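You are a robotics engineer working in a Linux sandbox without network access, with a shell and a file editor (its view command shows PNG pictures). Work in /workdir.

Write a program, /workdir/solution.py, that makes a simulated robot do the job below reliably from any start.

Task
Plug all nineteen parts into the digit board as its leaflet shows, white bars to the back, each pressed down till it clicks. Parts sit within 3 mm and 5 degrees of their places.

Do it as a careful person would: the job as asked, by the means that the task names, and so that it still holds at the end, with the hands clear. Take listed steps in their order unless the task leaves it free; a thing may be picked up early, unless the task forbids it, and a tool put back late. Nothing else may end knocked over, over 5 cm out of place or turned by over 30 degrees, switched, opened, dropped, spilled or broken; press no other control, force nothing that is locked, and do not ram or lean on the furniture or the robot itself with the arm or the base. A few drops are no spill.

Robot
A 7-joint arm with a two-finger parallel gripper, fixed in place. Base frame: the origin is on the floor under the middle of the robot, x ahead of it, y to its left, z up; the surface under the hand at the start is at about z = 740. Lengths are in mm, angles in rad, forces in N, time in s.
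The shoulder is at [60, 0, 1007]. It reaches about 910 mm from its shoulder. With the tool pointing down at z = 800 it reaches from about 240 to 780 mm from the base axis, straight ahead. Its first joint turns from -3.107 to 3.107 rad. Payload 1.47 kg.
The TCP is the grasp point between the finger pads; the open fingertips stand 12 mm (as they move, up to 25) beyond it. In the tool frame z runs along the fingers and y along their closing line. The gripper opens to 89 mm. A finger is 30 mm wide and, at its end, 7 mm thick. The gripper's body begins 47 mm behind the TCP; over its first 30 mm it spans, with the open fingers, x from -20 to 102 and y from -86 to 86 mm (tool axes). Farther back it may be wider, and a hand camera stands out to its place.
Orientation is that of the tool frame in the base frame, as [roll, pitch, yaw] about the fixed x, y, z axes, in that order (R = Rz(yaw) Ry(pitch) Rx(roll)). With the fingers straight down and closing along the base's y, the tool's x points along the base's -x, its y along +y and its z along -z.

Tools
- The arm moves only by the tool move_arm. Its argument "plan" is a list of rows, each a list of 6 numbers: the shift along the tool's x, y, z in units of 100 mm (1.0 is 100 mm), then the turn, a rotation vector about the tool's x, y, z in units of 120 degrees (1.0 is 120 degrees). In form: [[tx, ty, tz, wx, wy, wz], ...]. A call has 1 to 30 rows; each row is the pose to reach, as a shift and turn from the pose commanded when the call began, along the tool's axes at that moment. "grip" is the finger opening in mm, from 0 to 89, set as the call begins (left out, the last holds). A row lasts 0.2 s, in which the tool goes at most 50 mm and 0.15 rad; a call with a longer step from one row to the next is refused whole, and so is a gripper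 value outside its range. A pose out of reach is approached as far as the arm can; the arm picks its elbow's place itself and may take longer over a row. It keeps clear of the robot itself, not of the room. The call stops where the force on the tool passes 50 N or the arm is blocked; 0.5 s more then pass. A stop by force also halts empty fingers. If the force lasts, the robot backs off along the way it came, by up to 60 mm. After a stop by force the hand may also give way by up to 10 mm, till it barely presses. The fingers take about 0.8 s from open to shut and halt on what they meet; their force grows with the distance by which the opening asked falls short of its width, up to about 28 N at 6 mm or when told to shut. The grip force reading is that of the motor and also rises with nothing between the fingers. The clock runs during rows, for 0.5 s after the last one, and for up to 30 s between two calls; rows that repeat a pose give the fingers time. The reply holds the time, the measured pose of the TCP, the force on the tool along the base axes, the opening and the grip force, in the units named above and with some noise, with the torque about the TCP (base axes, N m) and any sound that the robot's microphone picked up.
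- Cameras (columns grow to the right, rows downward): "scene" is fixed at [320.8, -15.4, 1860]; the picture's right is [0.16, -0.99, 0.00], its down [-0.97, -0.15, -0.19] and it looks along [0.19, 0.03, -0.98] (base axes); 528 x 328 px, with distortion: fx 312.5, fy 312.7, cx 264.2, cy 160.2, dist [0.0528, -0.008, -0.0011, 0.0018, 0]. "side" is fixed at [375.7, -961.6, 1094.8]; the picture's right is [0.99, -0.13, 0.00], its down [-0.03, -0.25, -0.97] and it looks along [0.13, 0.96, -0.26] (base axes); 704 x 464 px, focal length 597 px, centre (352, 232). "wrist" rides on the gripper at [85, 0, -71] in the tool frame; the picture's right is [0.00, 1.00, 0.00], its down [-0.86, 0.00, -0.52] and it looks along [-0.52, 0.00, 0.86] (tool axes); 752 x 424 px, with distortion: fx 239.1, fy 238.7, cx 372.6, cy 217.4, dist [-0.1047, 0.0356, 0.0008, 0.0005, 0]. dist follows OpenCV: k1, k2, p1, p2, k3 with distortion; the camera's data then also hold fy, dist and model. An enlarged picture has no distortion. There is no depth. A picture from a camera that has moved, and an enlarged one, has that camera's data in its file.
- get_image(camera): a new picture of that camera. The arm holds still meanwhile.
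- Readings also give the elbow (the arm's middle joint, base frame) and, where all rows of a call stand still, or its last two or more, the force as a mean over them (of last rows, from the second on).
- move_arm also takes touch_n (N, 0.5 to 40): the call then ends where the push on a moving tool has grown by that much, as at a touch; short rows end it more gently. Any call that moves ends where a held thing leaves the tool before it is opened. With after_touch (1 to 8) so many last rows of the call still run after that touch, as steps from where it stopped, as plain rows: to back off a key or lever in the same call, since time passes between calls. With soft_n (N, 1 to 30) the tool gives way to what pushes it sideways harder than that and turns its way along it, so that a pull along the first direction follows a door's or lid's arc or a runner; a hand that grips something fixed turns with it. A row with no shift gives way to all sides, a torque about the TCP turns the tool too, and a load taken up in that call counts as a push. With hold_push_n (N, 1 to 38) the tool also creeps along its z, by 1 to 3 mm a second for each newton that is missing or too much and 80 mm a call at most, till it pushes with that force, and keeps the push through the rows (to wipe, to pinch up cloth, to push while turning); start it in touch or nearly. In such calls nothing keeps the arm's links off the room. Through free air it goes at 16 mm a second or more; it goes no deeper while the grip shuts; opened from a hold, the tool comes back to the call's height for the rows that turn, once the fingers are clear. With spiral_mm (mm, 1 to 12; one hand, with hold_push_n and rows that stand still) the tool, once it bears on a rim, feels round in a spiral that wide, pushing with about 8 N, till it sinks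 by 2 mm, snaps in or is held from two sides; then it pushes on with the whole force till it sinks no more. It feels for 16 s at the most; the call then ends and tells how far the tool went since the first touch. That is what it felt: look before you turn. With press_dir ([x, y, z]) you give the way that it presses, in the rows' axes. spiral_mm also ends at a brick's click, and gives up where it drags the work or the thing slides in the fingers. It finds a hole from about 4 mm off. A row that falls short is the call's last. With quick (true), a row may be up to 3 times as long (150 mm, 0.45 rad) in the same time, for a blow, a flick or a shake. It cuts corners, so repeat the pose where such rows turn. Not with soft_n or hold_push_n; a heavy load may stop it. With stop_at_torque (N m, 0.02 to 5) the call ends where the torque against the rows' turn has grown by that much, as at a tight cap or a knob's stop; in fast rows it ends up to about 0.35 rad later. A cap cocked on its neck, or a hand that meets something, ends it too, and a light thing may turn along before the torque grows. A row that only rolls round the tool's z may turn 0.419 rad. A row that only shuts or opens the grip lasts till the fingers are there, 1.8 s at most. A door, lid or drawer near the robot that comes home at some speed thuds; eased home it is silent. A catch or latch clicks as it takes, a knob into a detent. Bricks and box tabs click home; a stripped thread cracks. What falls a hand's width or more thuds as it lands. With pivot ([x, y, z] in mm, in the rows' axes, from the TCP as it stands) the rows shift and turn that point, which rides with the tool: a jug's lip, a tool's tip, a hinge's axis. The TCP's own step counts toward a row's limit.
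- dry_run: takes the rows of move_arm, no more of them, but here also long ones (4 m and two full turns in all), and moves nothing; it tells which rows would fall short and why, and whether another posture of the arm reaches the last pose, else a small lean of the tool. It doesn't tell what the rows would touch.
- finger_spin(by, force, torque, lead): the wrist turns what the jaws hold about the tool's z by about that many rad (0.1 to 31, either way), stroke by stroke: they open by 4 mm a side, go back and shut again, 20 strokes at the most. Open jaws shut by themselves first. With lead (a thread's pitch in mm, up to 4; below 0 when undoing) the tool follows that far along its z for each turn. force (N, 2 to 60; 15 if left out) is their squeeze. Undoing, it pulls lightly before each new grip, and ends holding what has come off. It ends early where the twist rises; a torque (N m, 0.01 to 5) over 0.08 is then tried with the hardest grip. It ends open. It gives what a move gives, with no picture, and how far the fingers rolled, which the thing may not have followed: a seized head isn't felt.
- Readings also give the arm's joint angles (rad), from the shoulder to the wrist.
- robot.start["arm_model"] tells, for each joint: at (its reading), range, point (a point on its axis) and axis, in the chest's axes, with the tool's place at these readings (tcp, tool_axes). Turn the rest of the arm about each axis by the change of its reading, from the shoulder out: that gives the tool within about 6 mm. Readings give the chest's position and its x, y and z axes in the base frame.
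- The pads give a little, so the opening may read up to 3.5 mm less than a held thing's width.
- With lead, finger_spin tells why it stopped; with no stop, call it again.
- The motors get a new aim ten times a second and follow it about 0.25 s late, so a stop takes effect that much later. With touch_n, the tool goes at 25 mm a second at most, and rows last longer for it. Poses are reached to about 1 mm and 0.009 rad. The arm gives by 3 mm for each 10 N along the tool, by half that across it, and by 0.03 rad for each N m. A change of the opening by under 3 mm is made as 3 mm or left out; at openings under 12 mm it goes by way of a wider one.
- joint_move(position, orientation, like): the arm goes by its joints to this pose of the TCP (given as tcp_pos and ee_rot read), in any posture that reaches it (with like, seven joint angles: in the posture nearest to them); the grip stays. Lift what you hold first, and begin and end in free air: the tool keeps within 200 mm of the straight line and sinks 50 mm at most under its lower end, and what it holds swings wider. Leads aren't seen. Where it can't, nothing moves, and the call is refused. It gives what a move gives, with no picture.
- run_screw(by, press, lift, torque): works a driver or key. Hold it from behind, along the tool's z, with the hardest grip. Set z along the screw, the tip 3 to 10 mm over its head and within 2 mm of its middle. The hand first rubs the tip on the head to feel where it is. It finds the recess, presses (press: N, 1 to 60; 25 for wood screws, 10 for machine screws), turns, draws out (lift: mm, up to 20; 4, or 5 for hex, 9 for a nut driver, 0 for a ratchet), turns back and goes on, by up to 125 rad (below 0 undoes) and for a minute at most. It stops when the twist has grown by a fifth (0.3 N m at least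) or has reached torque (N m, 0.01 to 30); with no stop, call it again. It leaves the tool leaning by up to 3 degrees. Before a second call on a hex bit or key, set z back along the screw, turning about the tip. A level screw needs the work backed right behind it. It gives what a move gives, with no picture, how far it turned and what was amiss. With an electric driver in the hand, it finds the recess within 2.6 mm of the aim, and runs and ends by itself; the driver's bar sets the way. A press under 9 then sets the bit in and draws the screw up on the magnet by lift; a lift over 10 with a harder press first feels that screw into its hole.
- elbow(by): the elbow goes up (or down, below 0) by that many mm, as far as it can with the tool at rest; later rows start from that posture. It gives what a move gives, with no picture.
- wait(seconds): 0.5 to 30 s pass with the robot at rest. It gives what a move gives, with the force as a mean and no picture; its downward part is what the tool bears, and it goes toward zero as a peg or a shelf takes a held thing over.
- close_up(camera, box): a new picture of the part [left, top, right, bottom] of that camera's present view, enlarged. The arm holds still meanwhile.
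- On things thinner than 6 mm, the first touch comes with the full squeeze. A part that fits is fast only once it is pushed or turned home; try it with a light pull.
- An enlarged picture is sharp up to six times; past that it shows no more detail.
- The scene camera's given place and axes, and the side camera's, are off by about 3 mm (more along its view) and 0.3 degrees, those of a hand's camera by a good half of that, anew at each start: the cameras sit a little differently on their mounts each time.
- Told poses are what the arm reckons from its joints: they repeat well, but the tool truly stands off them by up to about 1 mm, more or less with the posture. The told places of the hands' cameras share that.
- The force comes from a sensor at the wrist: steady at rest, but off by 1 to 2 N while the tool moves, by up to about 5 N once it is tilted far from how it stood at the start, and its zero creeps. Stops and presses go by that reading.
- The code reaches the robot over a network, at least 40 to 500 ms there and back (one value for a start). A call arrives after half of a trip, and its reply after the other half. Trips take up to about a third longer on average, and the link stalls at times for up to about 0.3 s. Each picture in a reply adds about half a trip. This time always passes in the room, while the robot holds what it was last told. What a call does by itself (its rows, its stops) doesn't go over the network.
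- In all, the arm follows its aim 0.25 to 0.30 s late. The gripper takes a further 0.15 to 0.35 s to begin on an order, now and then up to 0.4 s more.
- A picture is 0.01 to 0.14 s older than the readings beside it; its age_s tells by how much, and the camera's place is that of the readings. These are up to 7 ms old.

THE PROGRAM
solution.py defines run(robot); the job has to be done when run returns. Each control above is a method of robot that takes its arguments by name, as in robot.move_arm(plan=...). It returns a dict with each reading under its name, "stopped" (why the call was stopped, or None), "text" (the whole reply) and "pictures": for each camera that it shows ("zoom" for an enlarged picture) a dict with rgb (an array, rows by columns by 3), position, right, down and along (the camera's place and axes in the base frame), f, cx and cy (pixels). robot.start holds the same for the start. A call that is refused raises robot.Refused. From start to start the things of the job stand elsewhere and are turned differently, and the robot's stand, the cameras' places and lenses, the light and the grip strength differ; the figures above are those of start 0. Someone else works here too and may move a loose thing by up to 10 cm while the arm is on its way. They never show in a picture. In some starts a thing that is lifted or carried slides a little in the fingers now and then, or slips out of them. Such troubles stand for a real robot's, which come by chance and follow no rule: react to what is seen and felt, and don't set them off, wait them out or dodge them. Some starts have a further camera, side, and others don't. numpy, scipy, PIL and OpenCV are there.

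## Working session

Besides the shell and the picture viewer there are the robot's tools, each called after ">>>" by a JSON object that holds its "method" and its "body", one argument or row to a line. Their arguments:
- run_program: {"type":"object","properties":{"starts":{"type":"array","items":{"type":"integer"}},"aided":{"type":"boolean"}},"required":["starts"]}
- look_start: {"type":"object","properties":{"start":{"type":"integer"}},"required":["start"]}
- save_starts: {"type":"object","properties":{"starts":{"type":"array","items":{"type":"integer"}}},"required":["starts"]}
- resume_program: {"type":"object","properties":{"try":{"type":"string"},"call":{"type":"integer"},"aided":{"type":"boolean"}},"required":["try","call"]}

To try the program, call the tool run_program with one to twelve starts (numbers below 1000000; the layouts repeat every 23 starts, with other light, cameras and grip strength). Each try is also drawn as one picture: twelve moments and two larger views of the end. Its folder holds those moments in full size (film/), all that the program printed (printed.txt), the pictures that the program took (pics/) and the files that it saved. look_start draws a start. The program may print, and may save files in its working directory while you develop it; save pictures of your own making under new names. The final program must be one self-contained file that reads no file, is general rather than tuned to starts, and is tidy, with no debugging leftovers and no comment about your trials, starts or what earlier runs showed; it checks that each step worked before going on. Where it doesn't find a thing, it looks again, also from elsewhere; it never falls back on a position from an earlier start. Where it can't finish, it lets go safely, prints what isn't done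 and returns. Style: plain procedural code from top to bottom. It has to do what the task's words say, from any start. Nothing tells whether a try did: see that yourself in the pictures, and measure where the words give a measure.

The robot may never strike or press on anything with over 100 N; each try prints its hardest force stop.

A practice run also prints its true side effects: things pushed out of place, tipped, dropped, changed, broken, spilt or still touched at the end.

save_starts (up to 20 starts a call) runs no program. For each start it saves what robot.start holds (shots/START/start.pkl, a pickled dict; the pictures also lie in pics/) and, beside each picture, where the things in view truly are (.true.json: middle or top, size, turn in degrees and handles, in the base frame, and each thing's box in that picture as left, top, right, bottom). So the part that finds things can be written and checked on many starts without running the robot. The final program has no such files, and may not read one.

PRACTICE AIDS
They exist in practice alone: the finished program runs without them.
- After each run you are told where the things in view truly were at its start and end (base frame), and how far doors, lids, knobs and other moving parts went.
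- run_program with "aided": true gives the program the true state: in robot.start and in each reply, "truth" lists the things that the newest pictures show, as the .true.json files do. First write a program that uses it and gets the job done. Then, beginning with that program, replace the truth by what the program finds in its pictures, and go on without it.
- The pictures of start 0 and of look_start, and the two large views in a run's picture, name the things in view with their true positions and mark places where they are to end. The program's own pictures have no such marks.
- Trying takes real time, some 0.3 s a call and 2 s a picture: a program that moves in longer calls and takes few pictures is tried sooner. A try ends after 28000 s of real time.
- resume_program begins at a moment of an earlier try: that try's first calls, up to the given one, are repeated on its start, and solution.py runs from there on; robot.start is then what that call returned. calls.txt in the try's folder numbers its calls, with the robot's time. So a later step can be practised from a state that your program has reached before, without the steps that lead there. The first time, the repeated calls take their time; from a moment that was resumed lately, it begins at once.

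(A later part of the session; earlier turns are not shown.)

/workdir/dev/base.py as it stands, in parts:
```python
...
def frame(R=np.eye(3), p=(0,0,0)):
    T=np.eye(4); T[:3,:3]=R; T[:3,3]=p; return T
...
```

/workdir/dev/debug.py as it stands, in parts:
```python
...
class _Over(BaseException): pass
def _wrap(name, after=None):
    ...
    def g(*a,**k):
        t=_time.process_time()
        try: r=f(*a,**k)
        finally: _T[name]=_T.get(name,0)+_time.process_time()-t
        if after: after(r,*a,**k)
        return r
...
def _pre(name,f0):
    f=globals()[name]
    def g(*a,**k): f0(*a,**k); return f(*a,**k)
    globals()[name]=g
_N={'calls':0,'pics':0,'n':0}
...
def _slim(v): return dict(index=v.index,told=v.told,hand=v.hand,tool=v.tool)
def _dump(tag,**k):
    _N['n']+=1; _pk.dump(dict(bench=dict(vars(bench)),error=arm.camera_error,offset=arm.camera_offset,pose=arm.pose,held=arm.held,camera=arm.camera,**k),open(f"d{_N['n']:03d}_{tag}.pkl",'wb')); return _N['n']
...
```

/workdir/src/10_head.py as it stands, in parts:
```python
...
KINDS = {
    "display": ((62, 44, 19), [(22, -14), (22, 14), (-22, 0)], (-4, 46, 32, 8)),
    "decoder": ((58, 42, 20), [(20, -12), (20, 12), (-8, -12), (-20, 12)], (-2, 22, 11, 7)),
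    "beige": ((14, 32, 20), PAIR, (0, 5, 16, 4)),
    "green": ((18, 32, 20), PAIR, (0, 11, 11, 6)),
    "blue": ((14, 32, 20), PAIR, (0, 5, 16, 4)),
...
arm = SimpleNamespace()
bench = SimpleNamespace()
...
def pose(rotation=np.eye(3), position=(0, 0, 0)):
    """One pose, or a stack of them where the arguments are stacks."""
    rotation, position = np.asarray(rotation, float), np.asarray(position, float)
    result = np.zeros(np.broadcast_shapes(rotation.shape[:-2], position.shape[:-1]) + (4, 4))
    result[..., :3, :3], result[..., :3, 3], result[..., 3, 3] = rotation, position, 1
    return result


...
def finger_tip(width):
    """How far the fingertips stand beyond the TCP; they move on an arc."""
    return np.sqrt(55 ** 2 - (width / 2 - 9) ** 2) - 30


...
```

```bash
cd /workdir; cat src/50_board.py src/55_survey.py src/60_plan.py
```

```text
# ---------------------------------------------------------------- the board and the calibration

def dark_spots(view, height, radius=2.1):
    """Pixels in the middle of dark round spots that could be holes in a level surface."""
    size = radius * view.focal / np.linalg.norm(on_level(view, view.centre, height) - view.frame[:3, 3])
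    light = view.rgb.max(2)
    disc = cv2.getStructuringElement(cv2.MORPH_ELLIPSE, (2 * int(2.2 * size) + 5,) * 2)
    ground = cv2.morphologyEx(cv2.GaussianBlur(light, (0, 0), 1), cv2.MORPH_CLOSE, disc)
    dark = cv2.GaussianBlur(light, (0, 0), 0.7) < 0.42 * ground
    _, _, stats, middles = cv2.connectedComponentsWithStats(dark.astype(np.uint8))
    width, tall, area = stats[:, 2:].T
    round_ones = (np.maximum(width, tall) < 1.7 * np.minimum(width, tall)) & (area > 0.6 * width * tall)
    return middles[round_ones & (area > 0.8 * size ** 2) & (area < 7 * size ** 2) & in_picture(view, middles, 2 * size)]


def match_pattern(spots, pattern, yaws, tolerance=4.0):
    """The level pose that lays most of the pattern on the spots, and how many that are."""
    best, tree = (np.eye(4), 0), cKDTree(spots)
    for yaw in yaws:
        turned = pattern @ turn("z", yaw).T
        offsets = (spots[:, None] - turned[::1 + len(pattern) // 6]).reshape(-1, 3)
        distances = tree.query(offsets[:, None] + turned, distance_upper_bound=tolerance)[0]
        counts = np.maximum(1 - (distances / tolerance) ** 4, 0).sum(1)
        if counts.max() > best[1]:
            best = pose(turn("z", yaw), offsets[counts.argmax()]), counts.max()
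    return best


def socket_sightings(view, board, tolerance):
    """The sockets that a view shows, and their pixels."""
    pixels = dark_spots(view, board[2, 3])
    distances, nearest = cKDTree(carry(board, SOCKETS)).query(on_level(view, pixels, board[2, 3]))
    return SOCKETS[nearest[distances < tolerance]], pixels[distances < tolerance]


def camera_offset(views):
    """How far the camera's told places are shifted in the base frame against the tool's readings."""
    rows = [np.hstack([view.tool[:3, :3], np.eye(3)]) for view in views] + [np.eye(3, 6, 3) * [[0.1], [0.1], [0.7]]]
    gaps = [view.told[:3, 3] - view.tool[:3, 3] for view in views] + [np.zeros(3)]
    return np.linalg.lstsq(np.vstack(rows), np.concatenate(gaps), rcond=None)[0][3:]


def calibrate(views, board):
    """Fits the board's pose and the camera's error to the sockets seen from all sides."""
    def placed(values):
        arm.camera_error = nudged(np.eye(4), values[:6])
        for view in views:
            view.frame = corrected(view.told)
        return nudged(board, [*values[6:9], 0, 0, values[9]])

    def misses(values):
        frame = placed(values)
        errors = [(project(view, carry(frame, sockets)) - pixels).ravel() for view, (sockets, pixels) in zip(views, seen)]
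        return np.concatenate(errors + [values[:3] / 2, values[3:6] / 0.004])

    values = np.zeros(10)
    for tolerance in (5.0, 2.0):
        frame = placed(values)
        seen = [socket_sightings(view, frame, tolerance) for view in views]
        values = least_squares(misses, values, loss="soft_l1", f_scale=0.5, x_scale="jac").x
    return placed(values)


def paper_white(views):
    """The colour of the board's paper, against which all colours are judged."""
    points = carry(bench.board, [(x, y, 0) for x in range(-100, 101, 5) for y in range(-155, 156, 5)])
    colours = np.vstack([sample(view.rgb, project(view, points))[in_picture(view, project(view, points))] for view in views])
    colours = colours[colours.max(1) < 248]
    white = np.median(colours[colours.sum(1) > np.percentile(colours.sum(1), 40)], 0)
    return white * 140 / white[1]


def find_board():
    """Looks over the table till the sockets' pattern shows, then measures it from several sides."""
    views, height = [], bench.table + BOARD_HEIGHT
    for x, y in product((580, 430, 700), (50, -200, 300)):
        for view in look(np.array([x, y, height]), 330, 215, from_above, (0,)):
            spots = on_level(view, dark_spots(view, height), height)
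            board, count = match_pattern(spots, SOCKETS, np.arange(-40, 40.1, 1.0)) if len(spots) > 20 else (None, 0)
            if count > 22:
                views = [view]
        if views:
            break
    else:
        return False
    for yaw, sight in ((0, (0, 0, 1)), (80, (0, 0.3, 0.95)), (-80, (0, -0.3, 0.95)), (0, (-0.5, 0, 0.85)), (0, (0.4, 0, 0.9))):
        views += look(board[:3, 3], 250, 215, lambda sights: 5 * length(sights - sight), (yaw,))
    arm.camera_offset = camera_offset(views)
    bench.board = calibrate(views, shifted(board, -arm.camera_offset))
    bench.table, bench.white = bench.board[2, 3] - BOARD_HEIGHT, paper_white(views)
    return True


# ---------------------------------------------------------------- the things on the table

def find_racks(views):
    """The two wooden racks, which lie loose on either side of the board."""
    racks = []
    for side in (-1, 1):
        steps = [(x, side * y, -BOARD_HEIGHT, 0, 0, yaw) for x, y, yaw in
                 product(range(-90, 101, 24), range(230, 370, 20), np.radians(range(-24, 25, 8)))]
        poses = nudged(bench.board, steps)
        near = facing(views, poses[:, :3, 3].mean(0), fixed_boxes()[1:2], size=200, most=4)
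        if near:
            frame = best_covers("rack", poses, near, np.array([6, 6, 0, 0, 0, 0.03]), keep=4)[0]
            frame = refine("rack", frame, near, (9, 9, 0.01, 1e-4, 1e-4, 0.1), (10, 8, 5, 3, 2, 1.5))
            racks += [frame] * int(agreement("rack", frame, near)[0] > 0.4)
    return racks


def find_leaflets(views):
    """The leaflets behind the board, found by the bright edge on which each stands; they lean back."""
    xs, ys = np.arange(150.0, 270, 2), np.arange(-560.0, 700, 4)
    points = carry(bench.board, np.stack(np.meshgrid(xs, ys, -BOARD_HEIGHT, indexing="ij"), -1)[:, :, 0])
    steps = np.full((len(views),) + points.shape[:2], np.nan)
    for step, view in zip(steps, views):
        pixels = project(view, points)
        light = np.where(in_picture(view, pixels), sample(log_colour(view), pixels).min(-1), np.nan)
        step[2:-2] = (light[4:] - light[:-4]) * ndimage.maximum_filter1d(sample(colour_map(view, "paper"), pixels), 3, 0)[4:]
    rise = np.nansum(steps, 0) / np.maximum(np.isfinite(steps).sum(0), 1)
    rise = ndimage.maximum_filter1d(rise, 3, 0)
    runs, count = ndimage.label(ndimage.binary_closing(ndimage.median_filter(rise, (1, 15)) > 0.2, np.ones((1, 17))))
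    leaflets = []
    for label in range(1, count + 1):
        rows, columns = np.nonzero(runs == label)
        spot = carry(bench.board, (xs[rows].mean() + 10, ys[columns].mean(), -BOARD_HEIGHT))
        if np.ptp(ys[columns]) > 150 and distance_to(spot, leaflets) > 5:
            slope, foot = np.polyfit(ys[columns], xs[rows], 1)
            frame = bench.board @ pose(turn("z", -np.degrees(slope)) @ turn("y", 22), (foot - 1, 0, -BOARD_HEIGHT))
            leaflets.append(box(frame, (0, ys[columns].min() - 6, -20), (120, ys[columns].max() + 6, 320)))
    return leaflets


def find_clutter(views, low, high):
    """Boxes round whatever else lies on the table."""
    axes = np.arange(low[0], high[0], 3.0), np.arange(low[1], high[1], 3.0), bench.table + 7
    points = np.stack(np.meshgrid(*axes, indexing="ij"), -1)[:, :, 0]
    known = fixed_boxes()[1:] + [solid for part in bench.parts for solid in part_boxes(part.kind, part.frame)]
    shares, _ = vote(views, points, ["thing"], known)
    blobs, count = ndimage.label(ndimage.binary_opening((shares[0] > 0.7) & (distance_to(points, known) > 4), np.ones((3, 3))))
    boxes = []
    for label in range(1, count + 1):
        middle, size, yaw = cv2.minAreaRect(points[blobs == label][:, :2].astype(np.float32))
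        half = np.array(size) / 2 + 3
        if half.max() < 160:
            boxes.append(box(pose(turn("z", yaw), (*middle, bench.table)), (*-half, -20), (*half, 18)))
    return boxes


def survey():
    """Looks over the whole bench and lists what is there."""
    set_grip(89)
    views, jitter = [], dice.uniform(-30, 30, 2)
    for x, ys in ((-260, (-270, 0, 270)), (-110, (380, 125, -125, -380)), (40, (-270, 0, 270)), (180, (380, 125, -125, -380))):
        for y in ys:
            views += look(carry(bench.board, (x + jitter[0], y + jitter[1], -BOARD_HEIGHT)), 340, 215, from_above, (0, -25, 25))
        if not bench.leaflets and x > 0:
            bench.leaflets = find_leaflets(views)
    read_survey(views)


def read_survey(views):
    low, high = bench.board[:2, 3] - (400, 520), bench.board[:2, 3] + (340, 520)
    bench.leaflets, bench.racks = find_leaflets(views), []
    bench.racks = find_racks(views)
    bench.parts = find_parts(views, low, high, kinds_left(), [part for part in bench.parts if part.quality > LIKELY], [])
    bench.clutter, bench.stale = find_clutter(views, low, high), False


def inspect(part):
    """Measures a part and its neighbours from close by, from two to four sides; gives it anew, or None if it isn't there."""
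    set_grip(89)
    point, distance = part.middle, 230 if is_large(part.kind) else 200
    solids = boxes_near(point, fixed_boxes()[1:] + loose_boxes(part), 150)
    samples = point + np.array(list(product((-9, 0, 9), (-9, 0, 9), (-2, 5))))
    views, failures = [], part.failures

    def costs(sights):
        blocked = np.array([hidden(samples, point + distance * sight, solids).mean() for sight in sights])
        if not views:
            return 3 * blocked + from_above(sights)
        apart = length(sights[:, None] - [unit(view.frame[:3, 3] - point) for view in views]).min(1)
        return 3 * blocked + 5 * np.maximum(0.55 - apart, 0) + dice.uniform(0, 0.2, len(sights))

    for _ in range(4):
        views += look(point, distance, 160 if is_large(part.kind) else 130, costs)
        if len(views) > 1:
            part = read_close_ups(part, point, views)
            if part is None or part.quality > SURE:
                break
    if len(views) < 2:
        failures.append(np.eye(4))
        raise Setback("the part can't be seen from two sides")
    if part:
        part.failures = failures
    return part


def read_close_ups(part, point, views):
    """Brings the list of parts up to date round the point that the views aim at; gives the best one of a part's kind."""
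    shown = [old for old in bench.parts if old is part or (length(old.middle - point) < 55 and len(showing(views, old.middle)) > 1)]
    others = [old for old in bench.parts if not any(old is one for one in shown)]
    kinds = [part.kind] + [kind for kind in kinds_left() if kind not in (part.kind, "black")]
    guesses = [part] + [old for old in shown if old is not part and old.quality > LIKELY]
    found = find_parts(views, point[:2] - 60, point[:2] + 60, kinds, guesses, [old for old in others if old.quality > LIKELY])
    for new, old in product(found, shown):
        if length(new.middle - old.middle) < 15:
            new.failures = old.failures
    bench.parts = found + [old for old in others if all(length(old.middle - new.middle) > 15 for new in found)]
    bench.clutter = [solid for solid in bench.clutter if all(distance_to(new.middle, [solid]) > 4 for new in found)]
    return max((new for new in found if new.kind == part.kind and length(new.middle - point) < 40), default=None,
               key=lambda new: new.quality - length(new.middle - point) / 100)


def kinds_left():
    plugged = [kind for kind, _ in bench.plugged]
    wanted = [place[0] for place in PLACES]
    return [kind for kind in dict.fromkeys(wanted) if wanted.count(kind) > plugged.count(kind)]


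# ---------------------------------------------------------------- choosing a grasp

def facing_pads(kind, axis):
    """For fingers closing along an axis of the part: their width, the middle, and the points that pads can bear on."""
    size, pins, top = KINDS[kind]
    if axis == 2:
        width = PIN_LENGTH + size[2] + top[3]
        return width, np.array([0, 0, width / 2 - PIN_LENGTH]), np.array([(a, b + c, 0) for a, b in pins for c in (-2, 2)])
    points, normals, _ = box_faces(*part_boxes(kind)[0][1:], 2.0, inset=True)
    return size[axis], body_middle(kind), points[normals[:, axis] > 0] - body_middle(kind)


@lru_cache(None)
def grasp_table(kind, axis):
    """Poses of the tool in the part's frame for one closing axis: poses, turn numbers, costs and overhangs.

    The overhang is how far above its seat the part is when the fingers just clear the board.
    """
    width, middle, bearing = facing_pads(kind, axis)
    stride = 2.5 if is_large(kind) else 1.0
    offsets = stride * np.array([(side, 0, depth) for side in np.arange(-12, 12.1, 1.5) for depth in range(-10, 11)])
    offsets = offsets[offsets[:, 2] < 14]
    closing, first = np.eye(3)[axis], np.eye(3)[(axis + 1) % 3]
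    rows = []
    for number, angle in enumerate(range(0, 360, 5)):
        along = turn("xyz"[axis], angle) @ first
        rotation = np.column_stack([np.cross(closing, along), closing, along])
        local = (bearing @ rotation)[None] - offsets[:, None]
        covered = (abs(local[..., 0]) < 14) & (local[..., 2] < -1) & (local[..., 2] > -30)
        area = 60.0 * covered.all(1) if axis == 2 else 4.0 * covered.sum(1)
        lever = length((covered[..., None] * (bearing @ rotation)[:, ::2]).sum(1) / np.maximum(covered.sum(1), 1)[:, None])
        costs = (250 if is_large(kind) else 110) / np.maximum(area, 1) + 0.03 * lever + (0.4, 0, 4)[axis]
        tools = pose(rotation, middle + (offsets - finger_tip(width) * UP) @ rotation.T)
        overhang = np.maximum(1.5 - carry(tools, finger_skin(width, 50))[..., 2].min(1), 0)
        rows.append([column[area >= (110 if is_large(kind) else 48)] for column in (tools, np.full(len(area), number), costs, overhang)])
    return [np.concatenate(column) for column in zip(*rows)]


@lru_cache(None)
def closing_points(width, gap):
    """Points on the ends of the fingers, open and shut."""
    reach = finger_tip(width) - finger_tip(width + 2 * gap)
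    opened, shut = finger_skin(width + 2 * gap, 7.5) + max(reach, 0) * UP, finger_skin(width, 7.5)
    points = np.vstack([opened, shut[(shut[:, 2] > finger_tip(width) - 1) | (abs(shut[:, 1]) < width / 2 + 1)]])
    return points[points[:, 2] > finger_tip(width) - 30]


def crowding(tools, points, margin, fixed, loose):
    """The cost of coming close to things with these points of the tool: infinite for fixed ones, high for loose ones."""
    placed = carry(tools, points)
    hard = distance_to(placed, fixed, margin + 2).min(1) - margin
    soft = distance_to(placed, loose, margin + 2).min(1) - margin
    return (np.where(hard < 0, np.inf, 0.35 * (2 - hard) ** 2) + 0.5 * (2 - np.maximum(soft, 0)) + (soft < 0) * (14 - soft))


def hand_cost(tools, width, loose):
    """The cost of the hand's body being at each pose, with the postures from which it comes down there."""
    costs, angles = crowding(tools, hand_skin(width, 13), 4.0, fixed_boxes(), loose), np.zeros((len(tools), 7))
    clear = np.isfinite(costs)
    if clear.any():
        angles[clear], strain = reaching(tools[clear], np.vstack([finger_skin(width, 50), 45 * UP]))
        costs[clear] += strain
    return costs, angles


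def approach(tools):
    """The way up from a grasp that keeps the part between the fingers."""
    closing = tools[..., :3, 1]
    return unit(UP - closing * closing[..., 2:])


def possible_grasps(part, gap, others):
    """The grasps that fit round a part where it lies among other loose things, the best of each direction."""
    fixed, loose = (boxes_near(part.middle, boxes, 90) for boxes in (fixed_boxes(), others))
    grasps = []
    for axis in range(2 if is_large(part.kind) else 3):
        width = facing_pads(part.kind, axis)[0]
        tools, turns, costs, overhang = grasp_table(part.kind, axis)
        tools = part.frame @ tools
        usable = tools[:, 2, 2] < -np.cos(np.radians(56))
        usable[usable] = carry(tools[usable], finger_skin(width, 50))[..., 2].min(1) > bench.table
        if not usable.any():
            continue
        tools, turns, costs, overhang = (column[usable] for column in (tools, turns, costs, overhang))
        costs = costs + crowding(tools, closing_points(width, gap), 0.6, fixed, loose) + 1 + tools[:, 2, 2]
        order = np.argsort(costs + 0.12 * np.minimum(overhang, 8.5))
        best = order[np.unique((2 * turns + (overhang > 8.5))[order], return_index=True)[1]]
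        best = np.repeat(best[np.isfinite(costs[best])], 2)
        if not len(best):
            continue
        both = tools[best] @ pose(turn("z", 180 * np.arange(len(best))))
        above = shifted(both, 14 * approach(both))
        extra, angles = hand_cost(both, width + 2 * gap, others)
        extra += 0.3 * crowding(above, closing_points(width, gap), 0.6, fixed, loose)
        extra += sum(5.0 * (angle_between(both, failed) < 22) for failed in part.failures)
        grasps += [SimpleNamespace(tool=tool, angles=posture, cost=cost, overhang=short, width=width, opening=width + 2 * gap,
                                   held=np.linalg.inv(tool) @ part.frame, pluggable=axis < 2 and short <= 8.5)
                   for tool, posture, cost, short in zip(both, angles, costs[best] + extra, overhang[best]) if np.isfinite(cost)]
    return grasps


def free_spots(part):
    """Three places on the table in front of the board with the most room round them."""
    spots = carry(bench.board, [(x, y, 8 - BOARD_HEIGHT) for x in range(-245, -160, 15) for y in range(-300, 301, 15)])
    spots = spots[abs(spots[:, 1]) < 330]
    costs = 0.03 * length(spots - part.middle) - distance_to(spots, fixed_boxes()[1:] + loose_boxes(part), 75)
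    chosen = []
    for _ in range(3):
        chosen.append(spots[costs.argmin()] - 8 * UP)
        costs = costs + 40 * (length(spots - chosen[-1]) < 70)
    return chosen


def resting_goals(part):
    """Poses on the free table from which a part is easier to plug in, with their prices."""
    if is_large(part.kind):
        rests = [(turn("z", yaw), 6) for yaw in range(0, 360, 45)]
        rests += [(turn("y", 90) @ turn("z", roll), 10) for roll in range(0, 360, 90)]
    else:
        rests = [(turn("y", 90) @ turn("z", roll), 6 + 4 * (roll % 180 > 0)) for roll in (0, 180, 48, -48, 132, -132)]
        rests += [(turn("y", 45) @ turn("z", roll), 10) for roll in (0, 180)]
    goals, loose = [], loose_boxes(part)
    for spot, heading in product(free_spots(part), (65, 90, 115, -65, -90, -115)):
        facing_way = turn("z", np.degrees(np.arctan2(*(spot - arm.points[0])[1::-1])) + heading)
        cramped = (0.1 * (40 - distance_to(spot + facing_way @ (140, 0, 25), fixed_boxes()[1:] + loose, 40))
                   + 0.05 * (60 - distance_to(spot + 8 * UP, loose, 60)))
        for rotation, price in rests:
            points = part_skin(part.kind) @ (facing_way @ rotation).T
            frame = pose(facing_way @ rotation, spot - (*points[:, :2].mean(0), points[:, 2].min()))
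            goals.append((frame, price + cramped + dice.uniform(0, 0.01 + max(len(part.failures) - 1, 0))))
    return goals


def seats_of(kind, seat):
    return [seat] if is_large(kind) else [seat, seat @ pose(turn("z", 180))]


def releasing(goals, held, width):
    """The tool's poses that bring a held part to its goals, lifted till the fingers clear the surface; and the lifts."""
    tools = goals @ np.linalg.inv(held)
    surface = np.where(distance_to(goals[:, :3, 3], fixed_boxes()[1:2]) < 1, bench.board[2, 3], bench.table)
    lifts = np.maximum(surface + 1.5 - carry(tools, closing_points(width, 5))[..., 2].min(1), 0)
    return shifted(tools, lifts[:, None] * UP), lifts


def release_cost(tools, width, loose):
    fingers = np.vstack([finger_skin(width, 7.5), finger_skin(width + 10, 7.5)])
    return crowding(tools, fingers, 0.6, fixed_boxes()[2:], loose) + hand_cost(tools, width + 10, loose)[0]


def best_move(part, grasps, goals):
    """The cheapest pair of a grasp and a goal, or None; goals without a price are seats."""
    frames, prices = (np.array(column) for column in zip(*goals))
    options = []
    for grasp in grasps:
        tools, lifts = releasing(frames, grasp.held, grasp.width)
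        slant = np.degrees(np.arccos(unit(carry(np.linalg.inv(grasp.held), arm.camera[:3, 3]))[2]))
        awkward = 0.6 * (1 + tools[:, 2, 2]) + 0.05 * max(0, slant - 40) if is_large(part.kind) else 0.1 * max(0, slant - 40)
        costs = grasp.cost + prices + 0.12 * lifts + (prices == 0) * (awkward + 0.03 * max(0, 16 - slant))
        usable = (tools[:, 2, 2] < -np.cos(np.radians(63))) & np.where(prices == 0, grasp.pluggable, lifts < 14)
        options += [(costs[k], grasp, k, tools[k]) for k in np.flatnonzero(usable)]
    options.sort(key=lambda option: option[0])
    best = None
    for first in range(0, min(len(options), 600), 40):
        batch = options[first:first + 40]
        if best and batch[0][0] > best.cost - 0.5:
            break
        for width in {grasp.width for _, grasp, _, _ in batch}:
            alike = [option for option in batch if option[1].width == width]
            extras = release_cost(np.array([option[3] for option in alike]), width, loose_boxes(part))
            for (cost, grasp, k, _), extra in zip(alike, extras):
                if cost + extra < (best.cost if best else np.inf):
                    best = SimpleNamespace(cost=cost + extra, grasp=grasp, goal=frames[k], plugs=prices[k] == 0)
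    return best


def plan_move(part, seats):
    """The best grasp for a part and where to take it: to one of the seats, or else to the free table."""
    grasps = possible_grasps(part, 4.5, loose_boxes(part))
    if min((grasp.cost for grasp in grasps), default=99) > 6:
        grasps += possible_grasps(part, 2.5, loose_boxes(part))
    return best_move(part, grasps, [(seat, 0) for seat in seats] + resting_goals(part))


def fingertip_poses(part):
    """Poses of the tool with the shut fingertips on top of a part, their postures and costs; the best first."""
    leans = np.array([turn("z", heading) @ turn("y", lean) @ turn("z", roll) @ DOWN for heading in range(0, 360, 15)
                      for lean in (0, 12, 25, 38, 50) for roll in range(0, 360 if lean else 1, 90)])
    tips = carry(pose(leans), finger_skin(0, 7.5))
    lowest = tips[..., 2:] < tips[..., 2:].min(1, keepdims=True) + 0.2
    top = part.middle + (60 - first_hit(part.middle + 60 * UP, -UP, part_boxes(part.kind, part.frame))) * UP
    tools = pose(leans, top - (tips * lowest).sum(1) / lowest.sum(1))
    costs, angles = hand_cost(tools, 0, loose_boxes(part))
    costs += crowding(tools, finger_skin(0, 7.5), 1.0, fixed_boxes(), loose_boxes(part)) + 6 * (1 + tools[:, 2, 2])
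    costs += sum(3.0 * (angle_between(tools, failed) < 22) for failed in part.failures)
    return [(tools[k], angles[k], costs[k]) for k in np.argsort(costs)[:12] if np.isfinite(costs[k])]


def plan_drag(part):
    """How to draw a part that is hard to grasp into the open, under the fingertips; None if there is no way."""
    fixed, loose, pressings = fixed_boxes(), loose_boxes(part), fingertip_poses(part)
    surface, shares = carry(part.frame, part_skin(part.kind)), np.linspace(0, 1, 13)[1:, None]
    sides = surface[surface[:, 2] > surface[:, 2].min() + 2.5]
    ways = np.array([turn("z", heading) @ (reach, 0, 0) for heading in range(0, 360, 10) for reach in (25, 45, 70, 100, 140)])
    swept = sides + (ways[:, None] * shares)[:, :, None]
    rubbing = np.maximum(min(distance_to(sides, fixed).min(), 2) - distance_to(swept, fixed, 2).min((1, 2)), 0)
    costs = (length(ways) / 25 + 2 * rubbing ** 2 + 4 * (distance_to(swept, loose, 2).min((1, 2)) < 0)
             + 6 * (distance_to(surface + ways[:, None], fixed).min(1) > 3) + dice.uniform(0, 0.5 * len(part.failures), len(ways))
             - distance_to(swept[:, -1], fixed[1:] + loose, 25).min(1) / 6 + from_stand(part.middle + ways) / 50)
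    best = None
    for index in np.argsort(np.where(rubbing < 2, costs, np.inf))[:min(12, (rubbing < 2).sum()) * bool(pressings)]:
        tools = np.array([shifted(tool, ways[index] * shares[2::3]) for tool, _, _ in pressings]).reshape(-1, 4, 4)
        clear = hand_cost(tools, 0, [])[0] + crowding(tools, finger_skin(0, 7.5), 1.0, fixed, [])
        totals = costs[index] + clear.reshape(len(pressings), -1).max(1) + [cost for _, _, cost in pressings]
        moved = new_part(part.kind, shifted(part.frame, ways[index]), part.quality)
        cost = totals.min() + min([15] + [grasp.cost for grasp in possible_grasps(moved, 4.5, loose)])
        if cost < (best.cost if best else np.inf):
            tool, angles, _ = pressings[totals.argmin()]
            best = SimpleNamespace(cost=cost, tool=tool, angles=angles, way=ways[index])
    return best
```

```bash
cd /workdir; cat src/70_work.py; echo ------; cat dev/debug.py; echo -----; cat dev/log.py dev/build.sh dev/extra.py dev/lib.py
```

```text
# ---------------------------------------------------------------- handling a part

def forget(part):
    bench.parts = [other for other in bench.parts if other is not part]


def close_in(part, tool, angles, width):
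    """Brings the hand just above a pose at a part, and takes a last look that the part is still there."""
    part.failures.append(tool)
    set_grip(width)
    travel(shifted(tool, 30 * approach(tool)), angles)
    views = facing([photograph(part.middle, 125)], part.middle, fixed_boxes() + loose_boxes(part), margin=0)
    fill, visible = agreement(part.kind, part.frame, views) if views else (1, 0)
    if visible > 0.3 and fill + edge_support(part.kind, part.frame, views) < 0.6 and len(part.failures) < 5:
        raise Setback("the part isn't where it was")


def pick_up(part, grasp):
    close_in(part, grasp.tool, grasp.angles, grasp.opening)
    glide(grasp.tool, 4, touch_n=4)
    if length(arm.pose[:3, 3] - grasp.tool[:3, 3]) > 3:
        raise Setback("the fingers met something on the way down")
    set_grip(grasp.width - 9)
    if abs(arm.width - grasp.width) > 3:
        set_grip(max(grasp.opening, arm.width + 6))
        raise Setback("the fingers didn't close on the part as planned")
    frame = np.linalg.inv(arm.pose) @ part.frame
    frame = pose(grasp.held[:3, :3], (frame[0, 3], grasp.held[1, 3], frame[2, 3]))
    arm.held = SimpleNamespace(kind=part.kind, frame=frame, width=arm.width, failures=part.failures)
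    forget(part)
    rise(12)


def drag(part, plan):
    """Presses the shut fingertips lightly on a part and draws it along the table."""
    close_in(part, plan.tool, plan.angles, 0)
    glide(shifted(plan.tool, 8 * UP), 5, touch_n=4)
    glide(shifted(plan.tool, -4 * UP), 1.5, touch_n=2.5)
    start = arm.pose
    if abs(start[2, 3] - plan.tool[2, 3]) > 3.5:
        raise Setback("the fingertips didn't come down on the part")
    glide(shifted(start, -1.5 * UP), 1)
    glide(shifted(arm.aim, plan.way), 4, touch_n=15)
    part.frame = shifted(part.frame, (arm.pose - start)[:3, 3] * (1, 1, 0))
    part.middle = carry(part.frame, body_middle(part.kind))
    rise(12)


def fit_held(view):
    """How the held part sits between the pads, and a grade for that.

    Faces seen at a grazing angle mirror the board and are left out; with only one in full view the tilt is taken as known.
    """
    kind, frame = arm.held.kind, arm.pose @ arm.held.frame
    middle, view.hand, view.grazing, view.rim = body_middle(kind), [], 0.2, 0.3
    views = facing([view], carry(frame, middle), [], margin=-30)
    sight = unit(carry(np.linalg.inv(frame), view.frame[:3, 3]) - middle)
    along, closing = np.outer(sight, sight), np.outer(arm.held.frame[1, :3], arm.held.frame[1, :3])
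    tilting = 2e-4 * (abs(sight).max() < 0.96 and not is_large(kind))
    slack = block_diag(4 * np.eye(3) - 3.3 * along, 1e-4 * along + 1e-5 * np.eye(3) + tilting * closing)
    options = []
    for depth in (0, 0, 0, -3, 3):
        shifts = depth * sight + dice.normal(size=(300, 3)) @ (np.eye(3) - along) * np.linspace(0, 5, 300)[:, None]
        starts = frame @ pose(position=shifts)
        fit = refine(kind, starts[np.subtract(*coverage(kind, starts, views)).argmax()], views, slack, (2.5, 2, 1.5, 1, 0.8))
        grade = edge_support(kind, fit, views) + agreement(kind, fit, views)[0]
        options.append((grade - 0.012 * length(carry(fit, middle) - carry(frame, middle)), fit))
    quality, fit = max(options, key=lambda option: option[0])
    arm.dbg = [options[0][0], quality]
    return np.linalg.inv(arm.pose) @ fit, quality


def measure_held():
    """Measures the held part's pose anew; gives the picture."""
    held = arm.held
    view = photograph(carry(arm.pose @ held.frame, body_middle(held.kind)), 170 if is_large(held.kind) else 115)
    frame, quality = fit_held(view)
    if quality > 0.8:
        held.frame = frame
    return view


def socket_error(view):
    """How far the sockets in a picture are from where the board's pose has them."""
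    sockets, pixels = socket_sightings(view, bench.board, 2.5)
    errors = on_level(view, pixels, bench.board[2, 3]) - carry(bench.board, sockets)
    return np.median(errors, 0) if len(errors) > 1 else np.zeros(3)


def let_go():
    """Opens the fingers and draws them back along the part's sides."""
    arm.held = None
    set_grip(arm.width + 10)
    glide(shifted(arm.aim, 32 * approach(arm.aim)), 10)


def is_over(frame, seat, tolerance):
    """Whether a part stands upright over its seat, with the pins at least part way in."""
    return (length(frame[:2, 3] - seat[:2, 3]) < tolerance and angle_between(frame, seat) < 3 * tolerance
            and frame[2, 3] - seat[2, 3] < PIN_LENGTH - 2)


def insert(seat):
    """Feels the held part's pins into their sockets and lets go; they slide most of the way in by themselves."""
    held, width, hover = arm.held, round(arm.held.width), (PIN_LENGTH + 7) * UP
    travel(shifted(seat, hover + 20 * UP) @ np.linalg.inv(held.frame))
    closing, hand = arm.aim[:3, 1], np.vstack([hand_skin(width + 10, 13), finger_skin(width + 10, 7.5)])
    for along, across in ((0, 0), (0, 0), (2.5, 0), (-2.5, 0), (0, 2), (0, -2), (5, 0), (-5, 0)):
        goal = shifted(seat, socket_error(measure_held()) + along * np.cross(closing, UP) + across * closing)
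        (tool,), (lift,) = releasing(goal[None], held.frame, width)
        tool = shifted(tool, max(0, 3 - lift) * UP)
        if lift > 10.5 or tool[2, 2] > -np.cos(np.radians(67)) or distance_to(carry(tool, hand), fixed_boxes()).min() < 0:
            raise Setback("the part sits too badly in the fingers")
        above = shifted(goal, hover) @ np.linalg.inv(held.frame)
        if glide(above, 5, touch_n=5):
            bench.stale = True
            raise Setback("something is in the way on the board")
        glide(tool, 2.5, touch_n=6)
        if arm.pose[2, 3] - tool[2, 3] < max(1.2, 8 - max(lift, 3)):
            measure_held()
            if is_over(arm.pose @ held.frame, goal, 2.5):
                let_go()
                return
        glide(above, 7)
    raise Setback("the pins don't find the sockets")


def press_home(kind, seat, seen):
    """Presses a part down with the fingertips, on either side of its resistor, button or chip, till it clicks.

    A part that was seen standing in its sockets may have clicked before.
    """
    top = KINDS[kind][0][2] + (KINDS[kind][2][3] if kind == "display" else 0)
    seated = seat @ pose(DOWN, (0, 0, top + finger_tip(18)))
    rise()
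    set_grip(18)
    travel(shifted(seated, 15 * UP))
    glide(shifted(seated, -4 * UP), 2, touch_n=2.5)
    home = False
    for force in (25, 34) if -2 < arm.pose[2, 3] - seated[2, 3] < 11 else ():
        reply = command(arm.robot.move_arm, arm.aim, plan=[[0.0] * 6] * 8, hold_push_n=force, soft_n=3)
        clicked = any(sound in reply["text"] for sound in ("snap", "click"))
        home = abs(arm.pose[2, 3] - seated[2, 3]) < (2.2 if clicked else 1.5 * (seen and force > 30))
        if home:
            break
    command(arm.robot.move_arm, shifted(arm.aim, 50 * UP), plan=[[0, 0, -0.1 * k, 0, 0, 0] for k in (1, 2, 3, 5)])
    if not home:
        raise Setback("the part didn't click home")


def set_down():
    """Lowers the held part till it touches, lets go, and notes where it lies."""
    held = arm.held
    drop = carry(arm.aim, moving_points())[:, 2].min() - bench.table
    glide(shifted(arm.aim, -drop * UP), 3, touch_n=3)
    bench.parts.append(new_part(held.kind, arm.pose @ held.frame, SURE, held.failures))
    let_go()


def lay_down(goal):
    """Puts the held part on the free table."""
    (tool,), _ = releasing(goal[None], arm.held.frame, round(arm.held.width))
    travel(shifted(tool, 14 * UP))
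    set_down()


def make_safe():
    """After a setback: puts down what the fingers still hold, on the free table if it can, and lifts the hand clear."""
    for attempt in range(6):
        try:
            rise(20)
            held = arm.held
            if not held:
                return
            part = new_part(held.kind, arm.pose @ held.frame, SURE, held.failures + [arm.pose] * attempt)
            grasp = SimpleNamespace(held=held.frame, width=round(held.width), cost=0, pluggable=False)
            move = best_move(part, [grasp], resting_goals(part))
            if move and attempt < 4:
                lay_down(move.goal)
            else:
                if attempt < 5:
                    travel(pose(DOWN, free_spots(part)[0] + 80 * UP))
                set_down()
        except Setback as setback:
            print(f"While clearing the hand: {setback}.")


# ---------------------------------------------------------------- the job

def next_part(kind):
    """The part to handle next: one that lies on the board, else the likeliest and nearest of the wanted kind."""
    def rank(part):
        return (len(part.failures) / 2 - 3 * over_board(part.middle, -5) - 3 * min(part.quality, SURE)
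                + length(part.middle - arm.pose[:3, 3]) / 600)

    strays = [part for part in bench.parts if over_board(part.middle, -5) and len(part.failures) < 6
              and part.quality > (LIKELY if part.kind == "black" else 1.3)]
    return min(strays + [part for part in bench.parts if part.kind == kind], default=None, key=rank)


def advance(part, seats):
    """Takes a part into one of the seats, or at least to where that will be easier; tells whether it is in."""
    move = plan_move(part, seats)
    if move is None or move.grasp.cost > 8 + 2 * len(part.failures):
        plan = plan_drag(part)
        if plan:
            drag(part, plan)
            return False
    if move is None:
        part.failures.append(np.eye(4))
        raise Setback("no grasp fits")
    pick_up(part, move.grasp)
    if move.plugs:
        insert(move.goal)
    else:
        lay_down(move.goal)
    return move.plugs


def fill_place(kind, seat):
    """Finds a part of this kind, plugs it in and presses it home; tells whether that worked."""
    seats, surveys = seats_of(kind, seat), 0
    for _ in range(30):
        try:
            if bench.stale or next_part(kind) is None:
                surveys += 1
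                if surveys > 5:
                    break
                survey()
            candidate = next_part(kind)
            part = candidate and inspect(candidate)
            if part is None or part.quality < LIKELY - 0.1:
                forget(part)
                bench.stale = candidate is None or (over_board(candidate.middle, 0) and candidate.quality > LIKELY)
                continue
            seen = part.kind == kind and any(is_over(part.frame, one, 2) for one in seats) and len(part.failures) % 3 < 2
            if seen or advance(part, seats if part.kind == kind else []):
                forget(part)
                standing = new_part(kind, seat, SURE, part.failures * seen + [np.eye(4)] * seen)
                bench.parts.append(standing)
                press_home(kind, seat, seen)
                forget(standing)
                bench.plugged.append((kind, seat))
                return True
        except Setback as setback:
            print(f"Trying again with the {kind} part: {setback}.")
            make_safe()
    return False


def check_board():
    """Looks at the board from above, and strikes off the parts that aren't where they were plugged in."""
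    set_grip(89)
    views = [view for y in (-80, 80) for view in look(carry(bench.board, (0, y, 0)), 280, 215, from_above)]
    for entry in list(bench.plugged):
        kind, seat = entry
        near = facing(views, carry(seat, body_middle(kind)), [], most=1)
        if near and agreement(kind, seat, near)[0] + edge_support(kind, seat, near) < 0.5:
            bench.plugged, bench.stale = [other for other in bench.plugged if other is not entry], True


def places_left():
    seats = [(kind, bench.board @ pose(position=(x, y, 0))) for kind, x, y in PLACES]
    return [(kind, seat) for kind, seat in seats if not any(np.allclose(seat, frame) for _, frame in bench.plugged)]


def run(robot):
    vars(bench).update(table=TABLE_GUESS, leaflets=[], racks=[], plugged=[], parts=[], clutter=[], stale=True)
    learn_arm(robot)
    if not find_board():
        print("Not done: the digit board wasn't found, so nothing is plugged in.")
        return
    for _ in range(2):
        for kind, seat in places_left():
            fill_place(kind, seat)
        check_board()
        if not places_left():
            break
    for kind, seat in places_left():
        print(f"Not done: the {kind} part at {seat[:2, 3].round()}.")
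------


# ---- dev hooks
import time as _time, pickle as _pk, os as _os
np.set_printoptions(suppress=True, precision=2, linewidth=200)
_T={}
_BUDGET=dict(pics=330)
class _Over(BaseException): pass
def _wrap(name, after=None):
    f=globals()[name]
    def g(*a,**k):
        t=_time.process_time()
        try: r=f(*a,**k)
        finally: _T[name]=_T.get(name,0)+_time.process_time()-t
        if after: after(r,*a,**k)
        return r
    globals()[name]=g
def _pre(name,f0):
    f=globals()[name]
    def g(*a,**k): f0(*a,**k); return f(*a,**k)
    globals()[name]=g
_N={'calls':0,'pics':0,'n':0}
_W=_time.time()
_command=command
def command(control,target,**k):
    try: r=_command(control,target,**k)
    except Setback as e:
        if 'refused' in str(e): print('   REFUSED',str(e)[20:60],target[:3,3].round(),np.array(k.get('like',[])),'from',arm.pose[:3,3].round(),arm.angles)
        else: _N['calls']+=1; print('   SLIP',arm.width,arm.pose[:3,3])
        raise
    _N['calls']+=1; _N['t']=r['t']
    if r['stopped'] and 'as much as was asked' not in r['stopped']: print('   STOP',r['stopped'][:90],r['tcp_pos'],r['ft_force'])
    elif not r['stopped'] and 'hold_push_n' not in k and length(arm.pose[:3,3]-target[:3,3])>3: print('   SHORT',target[:3,3],r['tcp_pos'],r['ft_force'],r['joint angles'],[l for l in r['text'].split('\n') if ': ' not in l[:18]][:2])
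    if 'touch_n' in k and r['stopped']: print('   touch',k['touch_n'],'off',arm.pose[:3,3]-target[:3,3],r['ft_force'])
    _h=[l for l in r['text'].split('\n') if l.startswith('heard')]
    if _h and 'hold_push_n' not in k: print('   ',_h)
    return r
def _pic(v,*a):
    v.index=_N['pics']; _N['pics']+=1
    if _N['pics']>_BUDGET['pics']: raise _Over
_wrap('photograph',_pic)
def _slim(v): return dict(index=v.index,told=v.told,hand=v.hand,tool=v.tool)
def _dump(tag,**k):
    _N['n']+=1; _pk.dump(dict(bench=dict(vars(bench)),error=arm.camera_error,offset=arm.camera_offset,pose=arm.pose,held=arm.held,camera=arm.camera,**k),open(f"d{_N['n']:03d}_{tag}.pkl",'wb')); return _N['n']
_pre('read_survey',lambda views:_dump('survey',views=[_slim(v) for v in views]))
_pre('read_close_ups',lambda part,point,views:_dump('close',part=part,point=point,views=[_slim(v) for v in views]))
_pre('plan_move',lambda part,seat:_dump('plan',part=part,seat=seat,angles=arm.angles))
_pre('fill_place',lambda kind,seat:print(f"== {kind} {carry(np.linalg.inv(bench.board),seat[:3,3])[:2].round()} t={_N.get('t')} call {_N['calls']+_N['pics']} pic {_N['pics']} wall {_time.time()-_W:.0f}"))
_wrap('find_board',lambda r:print('board',bench.board[:3,3],round(np.degrees(bench.board[1,0]),2),arm.camera_offset,arm.camera_error[:3,3],bench.white))
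_wrap('read_survey',lambda r,v:print(f"  survey d{_N['n']}",len(v),len(bench.racks),len(bench.leaflets),len(bench.clutter),' '.join(f'{p.kind[:3]}{p.quality:.1f}' for p in bench.parts)))
_wrap('read_close_ups',lambda r,p,pt,v:print(f"  close d{_N['n']} {len(v)}v {p.kind} {p.middle.round()} q{p.quality:.2f} ->",r and f'{r.middle.round(1)} q{r.quality:.2f} up{r.frame[2,:3]} {np.array(r.dbg)}'))
def _plan(r,p,s):
    if r is None: print('  plan none'); return
    g=r.grasp; t=r.goal@np.linalg.inv(g.held)
    print(f"  plan d{_N['n']} {'plug' if r.plugs else 'stage'} cost {r.cost:.1f} ({g.cost:.1f}) w{g.width} o{g.opening} lean {np.degrees(np.arccos(-g.tool[2,2])):.0f}/{np.degrees(np.arccos(-t[2,2])):.0f} over {g.overhang:.1f}",'' if r.plugs else r.goal[:3,3].round())
_wrap('plan_move',_plan)
_mh=measure_held
def measure_held():
    old=arm.held.frame; v=_mh(); d=np.linalg.inv(old)@arm.held.frame
    n=_dump('held',views=[_slim(v)],old=old)
    print(f'  held d{n}',d[:3,3],np.degrees(Rotation.from_matrix(d[:3,:3]).as_rotvec()),np.array(arm.dbg),'w',arm.width,'sockets',socket_error(v)[:2]); return v
_wrap('measure_held'); _wrap('travel'); _wrap('viewpoints')
_wrap('stands_at',lambda r,kind,seat,views,*a:print(f"  stands {r} d{_dump('stands',kind=kind,seat=seat,views=[_slim(v) for v in views])}",np.array(arm.dbg)))
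_run=run
def run(robot):
    print('wall start',_W)
    try: _run(robot)
    except _Over: print('OVER BUDGET')
    finally: print('END',len(bench.plugged),_N,{k:round(v) for k,v in _T.items()},'wall',_time.time()-_W,_time.time())
-----
import sys,re
for run in sys.argv[1:]:
    print('#####',run); last=None; rep=0
    for l in open(f'/workdir/runs/{run}/printed.txt'):
        l=l.rstrip()
        if any(k in l for k in ('SHORT','REFUSED','wall start')) and not ('SHORT' in l and 0): continue
        l=re.sub(r'\s+',' ',l).replace('[ ','[').replace(' ]',']').replace('Trying again with the','TRY').strip()
        if l.startswith('touch 2.5'): h=float(re.findall(r'-?[\d.]+',l)[3])-4; continue
        if l.startswith('press'): l=f"press h{h:.1f} "+' '.join(l.split()[1:3]+l.split()[-1:])
        if l.startswith('close'): l=re.sub(r'\[[^\]]*\]$','',l); l=re.sub(r'(\d)\.\d*(?=[ \]].* q\d.\d\d up)',r'\1',l) if 0 else l; l=re.sub(r' \[[^\]]*\] q\S+ ->','',l)
        if l.startswith('held'):
            m=re.findall(r'\[([^\]]*)\]',l); a=[float(x) for x in m[0].split()]; r=[float(x) for x in m[1].split()]; q=[float(x) for x in m[2].split()]
            l=f"{l.split()[1]} held {a[0]:.1f} {a[1]:.1f} {a[2]:.1f} r{r[1]:.1f} q{q[0]:.2f}/{max(q[1:]):.2f}"
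        if l.startswith('stands True'): continue
        if l.startswith('touch'): l='touch'+l.split()[1]+' '+re.findall(r'-?[\d.]+',l)[3]
        if l.startswith('survey'): l=l[:150]
        print(('\n' if l.startswith(('==','TRY','close','survey','END','board','While','Not')) else ' | ')+l,end='')
    print()
#!/bin/sh
cd /workdir
if [ "$1" = clean ]; then cat src/*.py > solution.py; else cat src/*.py dev/debug.py $1 > solution.py; fi
python3 -m py_compile solution.py && rm -rf __pycache__
_BUDGET['pics']=34
import glob,os,sys,time
sys.path.insert(0,'/workdir/dev')
for _f in sorted(glob.glob('/workdir/src/*.py')): exec(compile(open(_f).read(),_f,'exec'))
from data import load, zooms
from mont import mont
from truth import truth
np.set_printoptions(suppress=True,precision=2,linewidth=160); arm.camera_offset=np.zeros(3); arm.pose=np.eye(4)
def draw(view,kind,frame,im=None,col=(0,255,0)):
    if im is None: im=(255*(view.rgb[...,::-1]/255)**.7).astype(np.uint8).copy()
    pts,ac,outer=outline(kind,frame,view)
    for p,o in zip(project(view,carry(frame,pts)),outer): cv2.circle(im,tuple((p*16).round().astype(int)),14,col if o else (255,0,255),-1,cv2.LINE_AA,4)
    for x,y in KINDS[kind][1]:
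        a,b=project(view,carry(frame,[[x,y,0],[x,y,-PIN_LENGTH]])); cv2.line(im,tuple((a*16).astype(int)),tuple((b*16).astype(int)),(0,0,255),1,cv2.LINE_AA,4)
    _,lo,hi=part_boxes(kind)[1]; q=project(view,carry(frame,[[lo[0],lo[1],hi[2]],[lo[0],hi[1],hi[2]],[hi[0],hi[1],hi[2]],[hi[0],lo[1],hi[2]]]))
    cv2.polylines(im,[(q*16).astype(np.int32)],True,(255,255,0),1,cv2.LINE_AA,4)
    return im
def crop(im,view,kind,frame,mm=45):
    c=project(view,carry(frame,[0,0,5.])); s=view.focal/np.linalg.norm(frame[:3,3]-view.frame[:3,3]); h=int(mm*s)
    return cv2.getRectSubPix(im,(2*h,2*h),(float(c[0]),float(c[1])))

def drawbox(im,proj,b,col):
    f,lo,hi=b; C=np.array(list(product(*zip(lo,hi)))); q=proj(carry(f,C))
    for i in range(8):
        for k in (1,2,4):
            if not i&k: cv2.line(im,tuple(np.clip(q[i],-9e3,9e3).astype(int)),tuple(np.clip(q[i|k],-9e3,9e3).astype(int)),col,1,cv2.LINE_AA)
def plan_picture(V,sc=1.0):
    c=bench.board[:3,3]; X,Y=np.meshgrid(np.arange(c[0]+360,c[0]-400,-1/sc),np.arange(c[1]+560,c[1]-560,-1/sc),indexing='ij'); P=np.stack([X,Y,0*X+747],-1)
    im=np.zeros(X.shape+(3,),np.float32); best=np.full(X.shape,1e9)
    for v in V:
        px=project(v,P); d=length(P-v.frame[:3,3])+1e6*~in_picture(v,px); m=(d<best)&(d<1e6); im[m]=sample(v.rgb,px)[m]; best[m]=d[m]
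    im=(255*(im[...,::-1]/255)**.7).astype(np.uint8).copy()
    pr=lambda p:np.stack([(c[1]+560-p[...,1])*sc,(c[0]+360-p[...,0])*sc],-1)
    for b in fixed_boxes()[1:]: drawbox(im,pr,b,(255,0,0))
    for b in bench.clutter: drawbox(im,pr,b,(0,0,255))
    for p in bench.parts:
        for b in part_boxes(p.kind,p.frame): drawbox(im,pr,b,(0,255,0))
        cv2.putText(im,f'{p.kind[:3]} {p.quality:.2f}',tuple((pr(p.middle)+(-20,-18)).astype(int)),0,.4,(0,255,255))
    return im
def set_board(V,y):
    arm.camera_error=np.eye(4); bench.board=calibrate(V,pose(position=[589,y,764])); bench.table=bench.board[2,3]-24; bench.white=paper_white(V)
    bench.racks,bench.leaflets,bench.plugged,bench.parts,bench.clutter=[],[],[],[],[]

import pickle
def restore(run,n):
    f=glob.glob(f'/workdir/runs/{run}/d{n:03d}_*.pkl')[0]; d=pickle.load(open(f,'rb'))
    vars(bench).update(d['bench']); arm.camera_error=d['error']; arm.camera_offset=d.get('offset',np.zeros(3)); arm.pose=d['pose']; arm.held=d['held']
    Z=sorted(glob.glob(f'/workdir/runs/{run}/pics/*zoom.png'),key=lambda f:int(f.split('/')[-1].split('_')[0]))
    d['V']=[]
    for v in d.get('views',[]):
        w=make_view(load(Z[v['index']]),v['hand']); w.file=Z[v['index']]; d['V'].append(w)
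    return d
def bgr(view): return (255*(view.rgb[...,::-1]/255)**.7).astype(np.uint8).copy()
def label(im,t,y=14): cv2.putText(im,t,(3,y),0,.5,(0,255,255),1); return im
```

```bash
cd /workdir; python3 - <<'EOF'
import re
p='dev/debug.py'; s=open(p).read()
s=s.replace("""_wrap('stands_at',lambda r,kind,seat,views,*a:print(f"  stands {r} d{_dump('stands',kind=kind,seat=seat,views=[_slim(v) for v in views])}",np.array(arm.dbg)))\n""","")
s=s.replace(" up{r.frame[2,:3]} {np.array(r.dbg)}'))"," up{r.frame[2,:3]}'))")
s=s.replace("_pre('plan_move',lambda part,seat:_dump('plan',part=part,seat=seat,angles=arm.angles))","_pre('plan_move',lambda part,seats:_dump('plan',part=part,seats=seats,angles=arm.angles))")
s=s.replace("np.arccos(-g.tool[2,2])","np.arccos(min(1,-g.tool[2,2]))").replace("np.arccos(-t[2,2])","np.arccos(min(1,-t[2,2]))")
s=s.replace("""    _h=[l for l in r['text']""","""    if 'hold_push_n' in k: print('   press',k['hold_push_n'],round(arm.pose[2,3]-_N.get('seated',0),1),r['ft_force'],r['width'],any(x in r['text'] for x in ('snap','click')))
    _h=[l for l in r['text']""")
s=s.replace("_wrap('measure_held'); _wrap('travel')","""_pre('press_home',lambda kind,seat,seen:_N.update(seated=seat[2,3]+KINDS[kind][0][2]+(KINDS[kind][2][3] if kind=='display' else 0)+finger_tip(18)))
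_wrap('plan_drag',lambda r,p:print('  dragplan',r and f'cost {r.cost:.1f} way {r.way.round()} lean {np.degrees(np.arccos(min(1,-r.tool[2,2]))):.0f}'))
_pre('trace',lambda t,a:print('  trace',t[:3,3].round()))
_pre('check_board',lambda:print('== check',len(bench.plugged)))
_wrap('measure_held'); _wrap('travel')""")
s=s.replace("'wall',_time.time()-_W,_time.time())","'wall',_time.time()-_W,'rss',__import__('resource').getrusage(0).ru_maxrss//1024)")
open(p,'w').write(s)
EOF
cat dev/debug.py | tail -22; cat dev/p3.py; cat dev/ed.py; free -m; nproc; ls runs | tail -30
```

```text
_wrap('read_close_ups',lambda r,p,pt,v:print(f"  close d{_N['n']} {len(v)}v {p.kind} {p.middle.round()} q{p.quality:.2f} ->",r and f'{r.middle.round(1)} q{r.quality:.2f} up{r.frame[2,:3]}'))
def _plan(r,p,s):
    if r is None: print('  plan none'); return
    g=r.grasp; t=r.goal@np.linalg.inv(g.held)
    print(f"  plan d{_N['n']} {'plug' if r.plugs else 'stage'} cost {r.cost:.1f} ({g.cost:.1f}) w{g.width} o{g.opening} lean {np.degrees(np.arccos(min(1,-g.tool[2,2]))):.0f}/{np.degrees(np.arccos(min(1,-t[2,2]))):.0f} over {g.overhang:.1f}",'' if r.plugs else r.goal[:3,3].round())
_wrap('plan_move',_plan)
_mh=measure_held
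def measure_held():
    old=arm.held.frame; v=_mh(); d=np.linalg.inv(old)@arm.held.frame
    n=_dump('held',views=[_slim(v)],old=old)
    print(f'  held d{n}',d[:3,3],np.degrees(Rotation.from_matrix(d[:3,:3]).as_rotvec()),np.array(arm.dbg),'w',arm.width,'sockets',socket_error(v)[:2]); return v
_pre('press_home',lambda kind,seat,seen:_N.update(seated=seat[2,3]+KINDS[kind][0][2]+(KINDS[kind][2][3] if kind=='display' else 0)+finger_tip(18)))
_wrap('plan_drag',lambda r,p:print('  dragplan',r and f'cost {r.cost:.1f} way {r.way.round()} lean {np.degrees(np.arccos(min(1,-r.tool[2,2]))):.0f}'))
_pre('trace',lambda t,a:print('  trace',t[:3,3].round()))
_pre('check_board',lambda:print('== check',len(bench.plugged)))
_wrap('measure_held'); _wrap('travel'); _wrap('viewpoints')
_run=run
def run(robot):
    print('wall start',_W)
    try: _run(robot)
    except _Over: print('OVER BUDGET')
    finally: print('END',len(bench.plugged),_N,{k:round(v) for k,v in _T.items()},'wall',_time.time()-_W,'rss',__import__('resource').getrusage(0).ru_maxrss//1024)
from lib import *
for run,n in (('018_start0',95),('018_start0',200),('018_start5',52),('018_start5',202),('018_start6',90)):
    s=int(run.split('start')[1])%23
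    learn_arm(SimpleNamespace(start=pickle.load(open(f'/workdir/shots/{s}/start.pkl','rb'))))
    d=restore(run,n); part=d['part']; t=time.time(); p=plan_drag(part)
    print(run,n,p and (round(p.cost,1),p.way,p.tool[:3,2],p.tool[:3,0],p.tool[:3,3],p.angles),time.time()-t)
def sub(path,a,b,new):
    path='/workdir/src/'+path; s=open(path).read(); i=s.index(a); j=s.index(b,i+1) if b else len(s); open(path,'w').write(s[:i]+new+s[j:])
def rep(path,a,b):
    path='/workdir/src/'+path; s=open(path).read(); assert a in s,a; open(path,'w').write(s.replace(a,b))
               total        used        free      shared  buff/cache   available
Mem:            3984         344        3437          13         426        3639
Swap:              0           0           0
2
008_start7
009_start0
009_start13
009_start15
009_start19
009_start7
009_start8
010_start0
011_start0
012_start0
013_start0
014_start0
015_start0
016_start0
017_start17
017_start2
017_start3
017_start9
018_start0
018_start1
018_start10
018_start13
018_start15
018_start16
018_start22
018_start4
018_start5
018_start6
018_start7
018_start8
```

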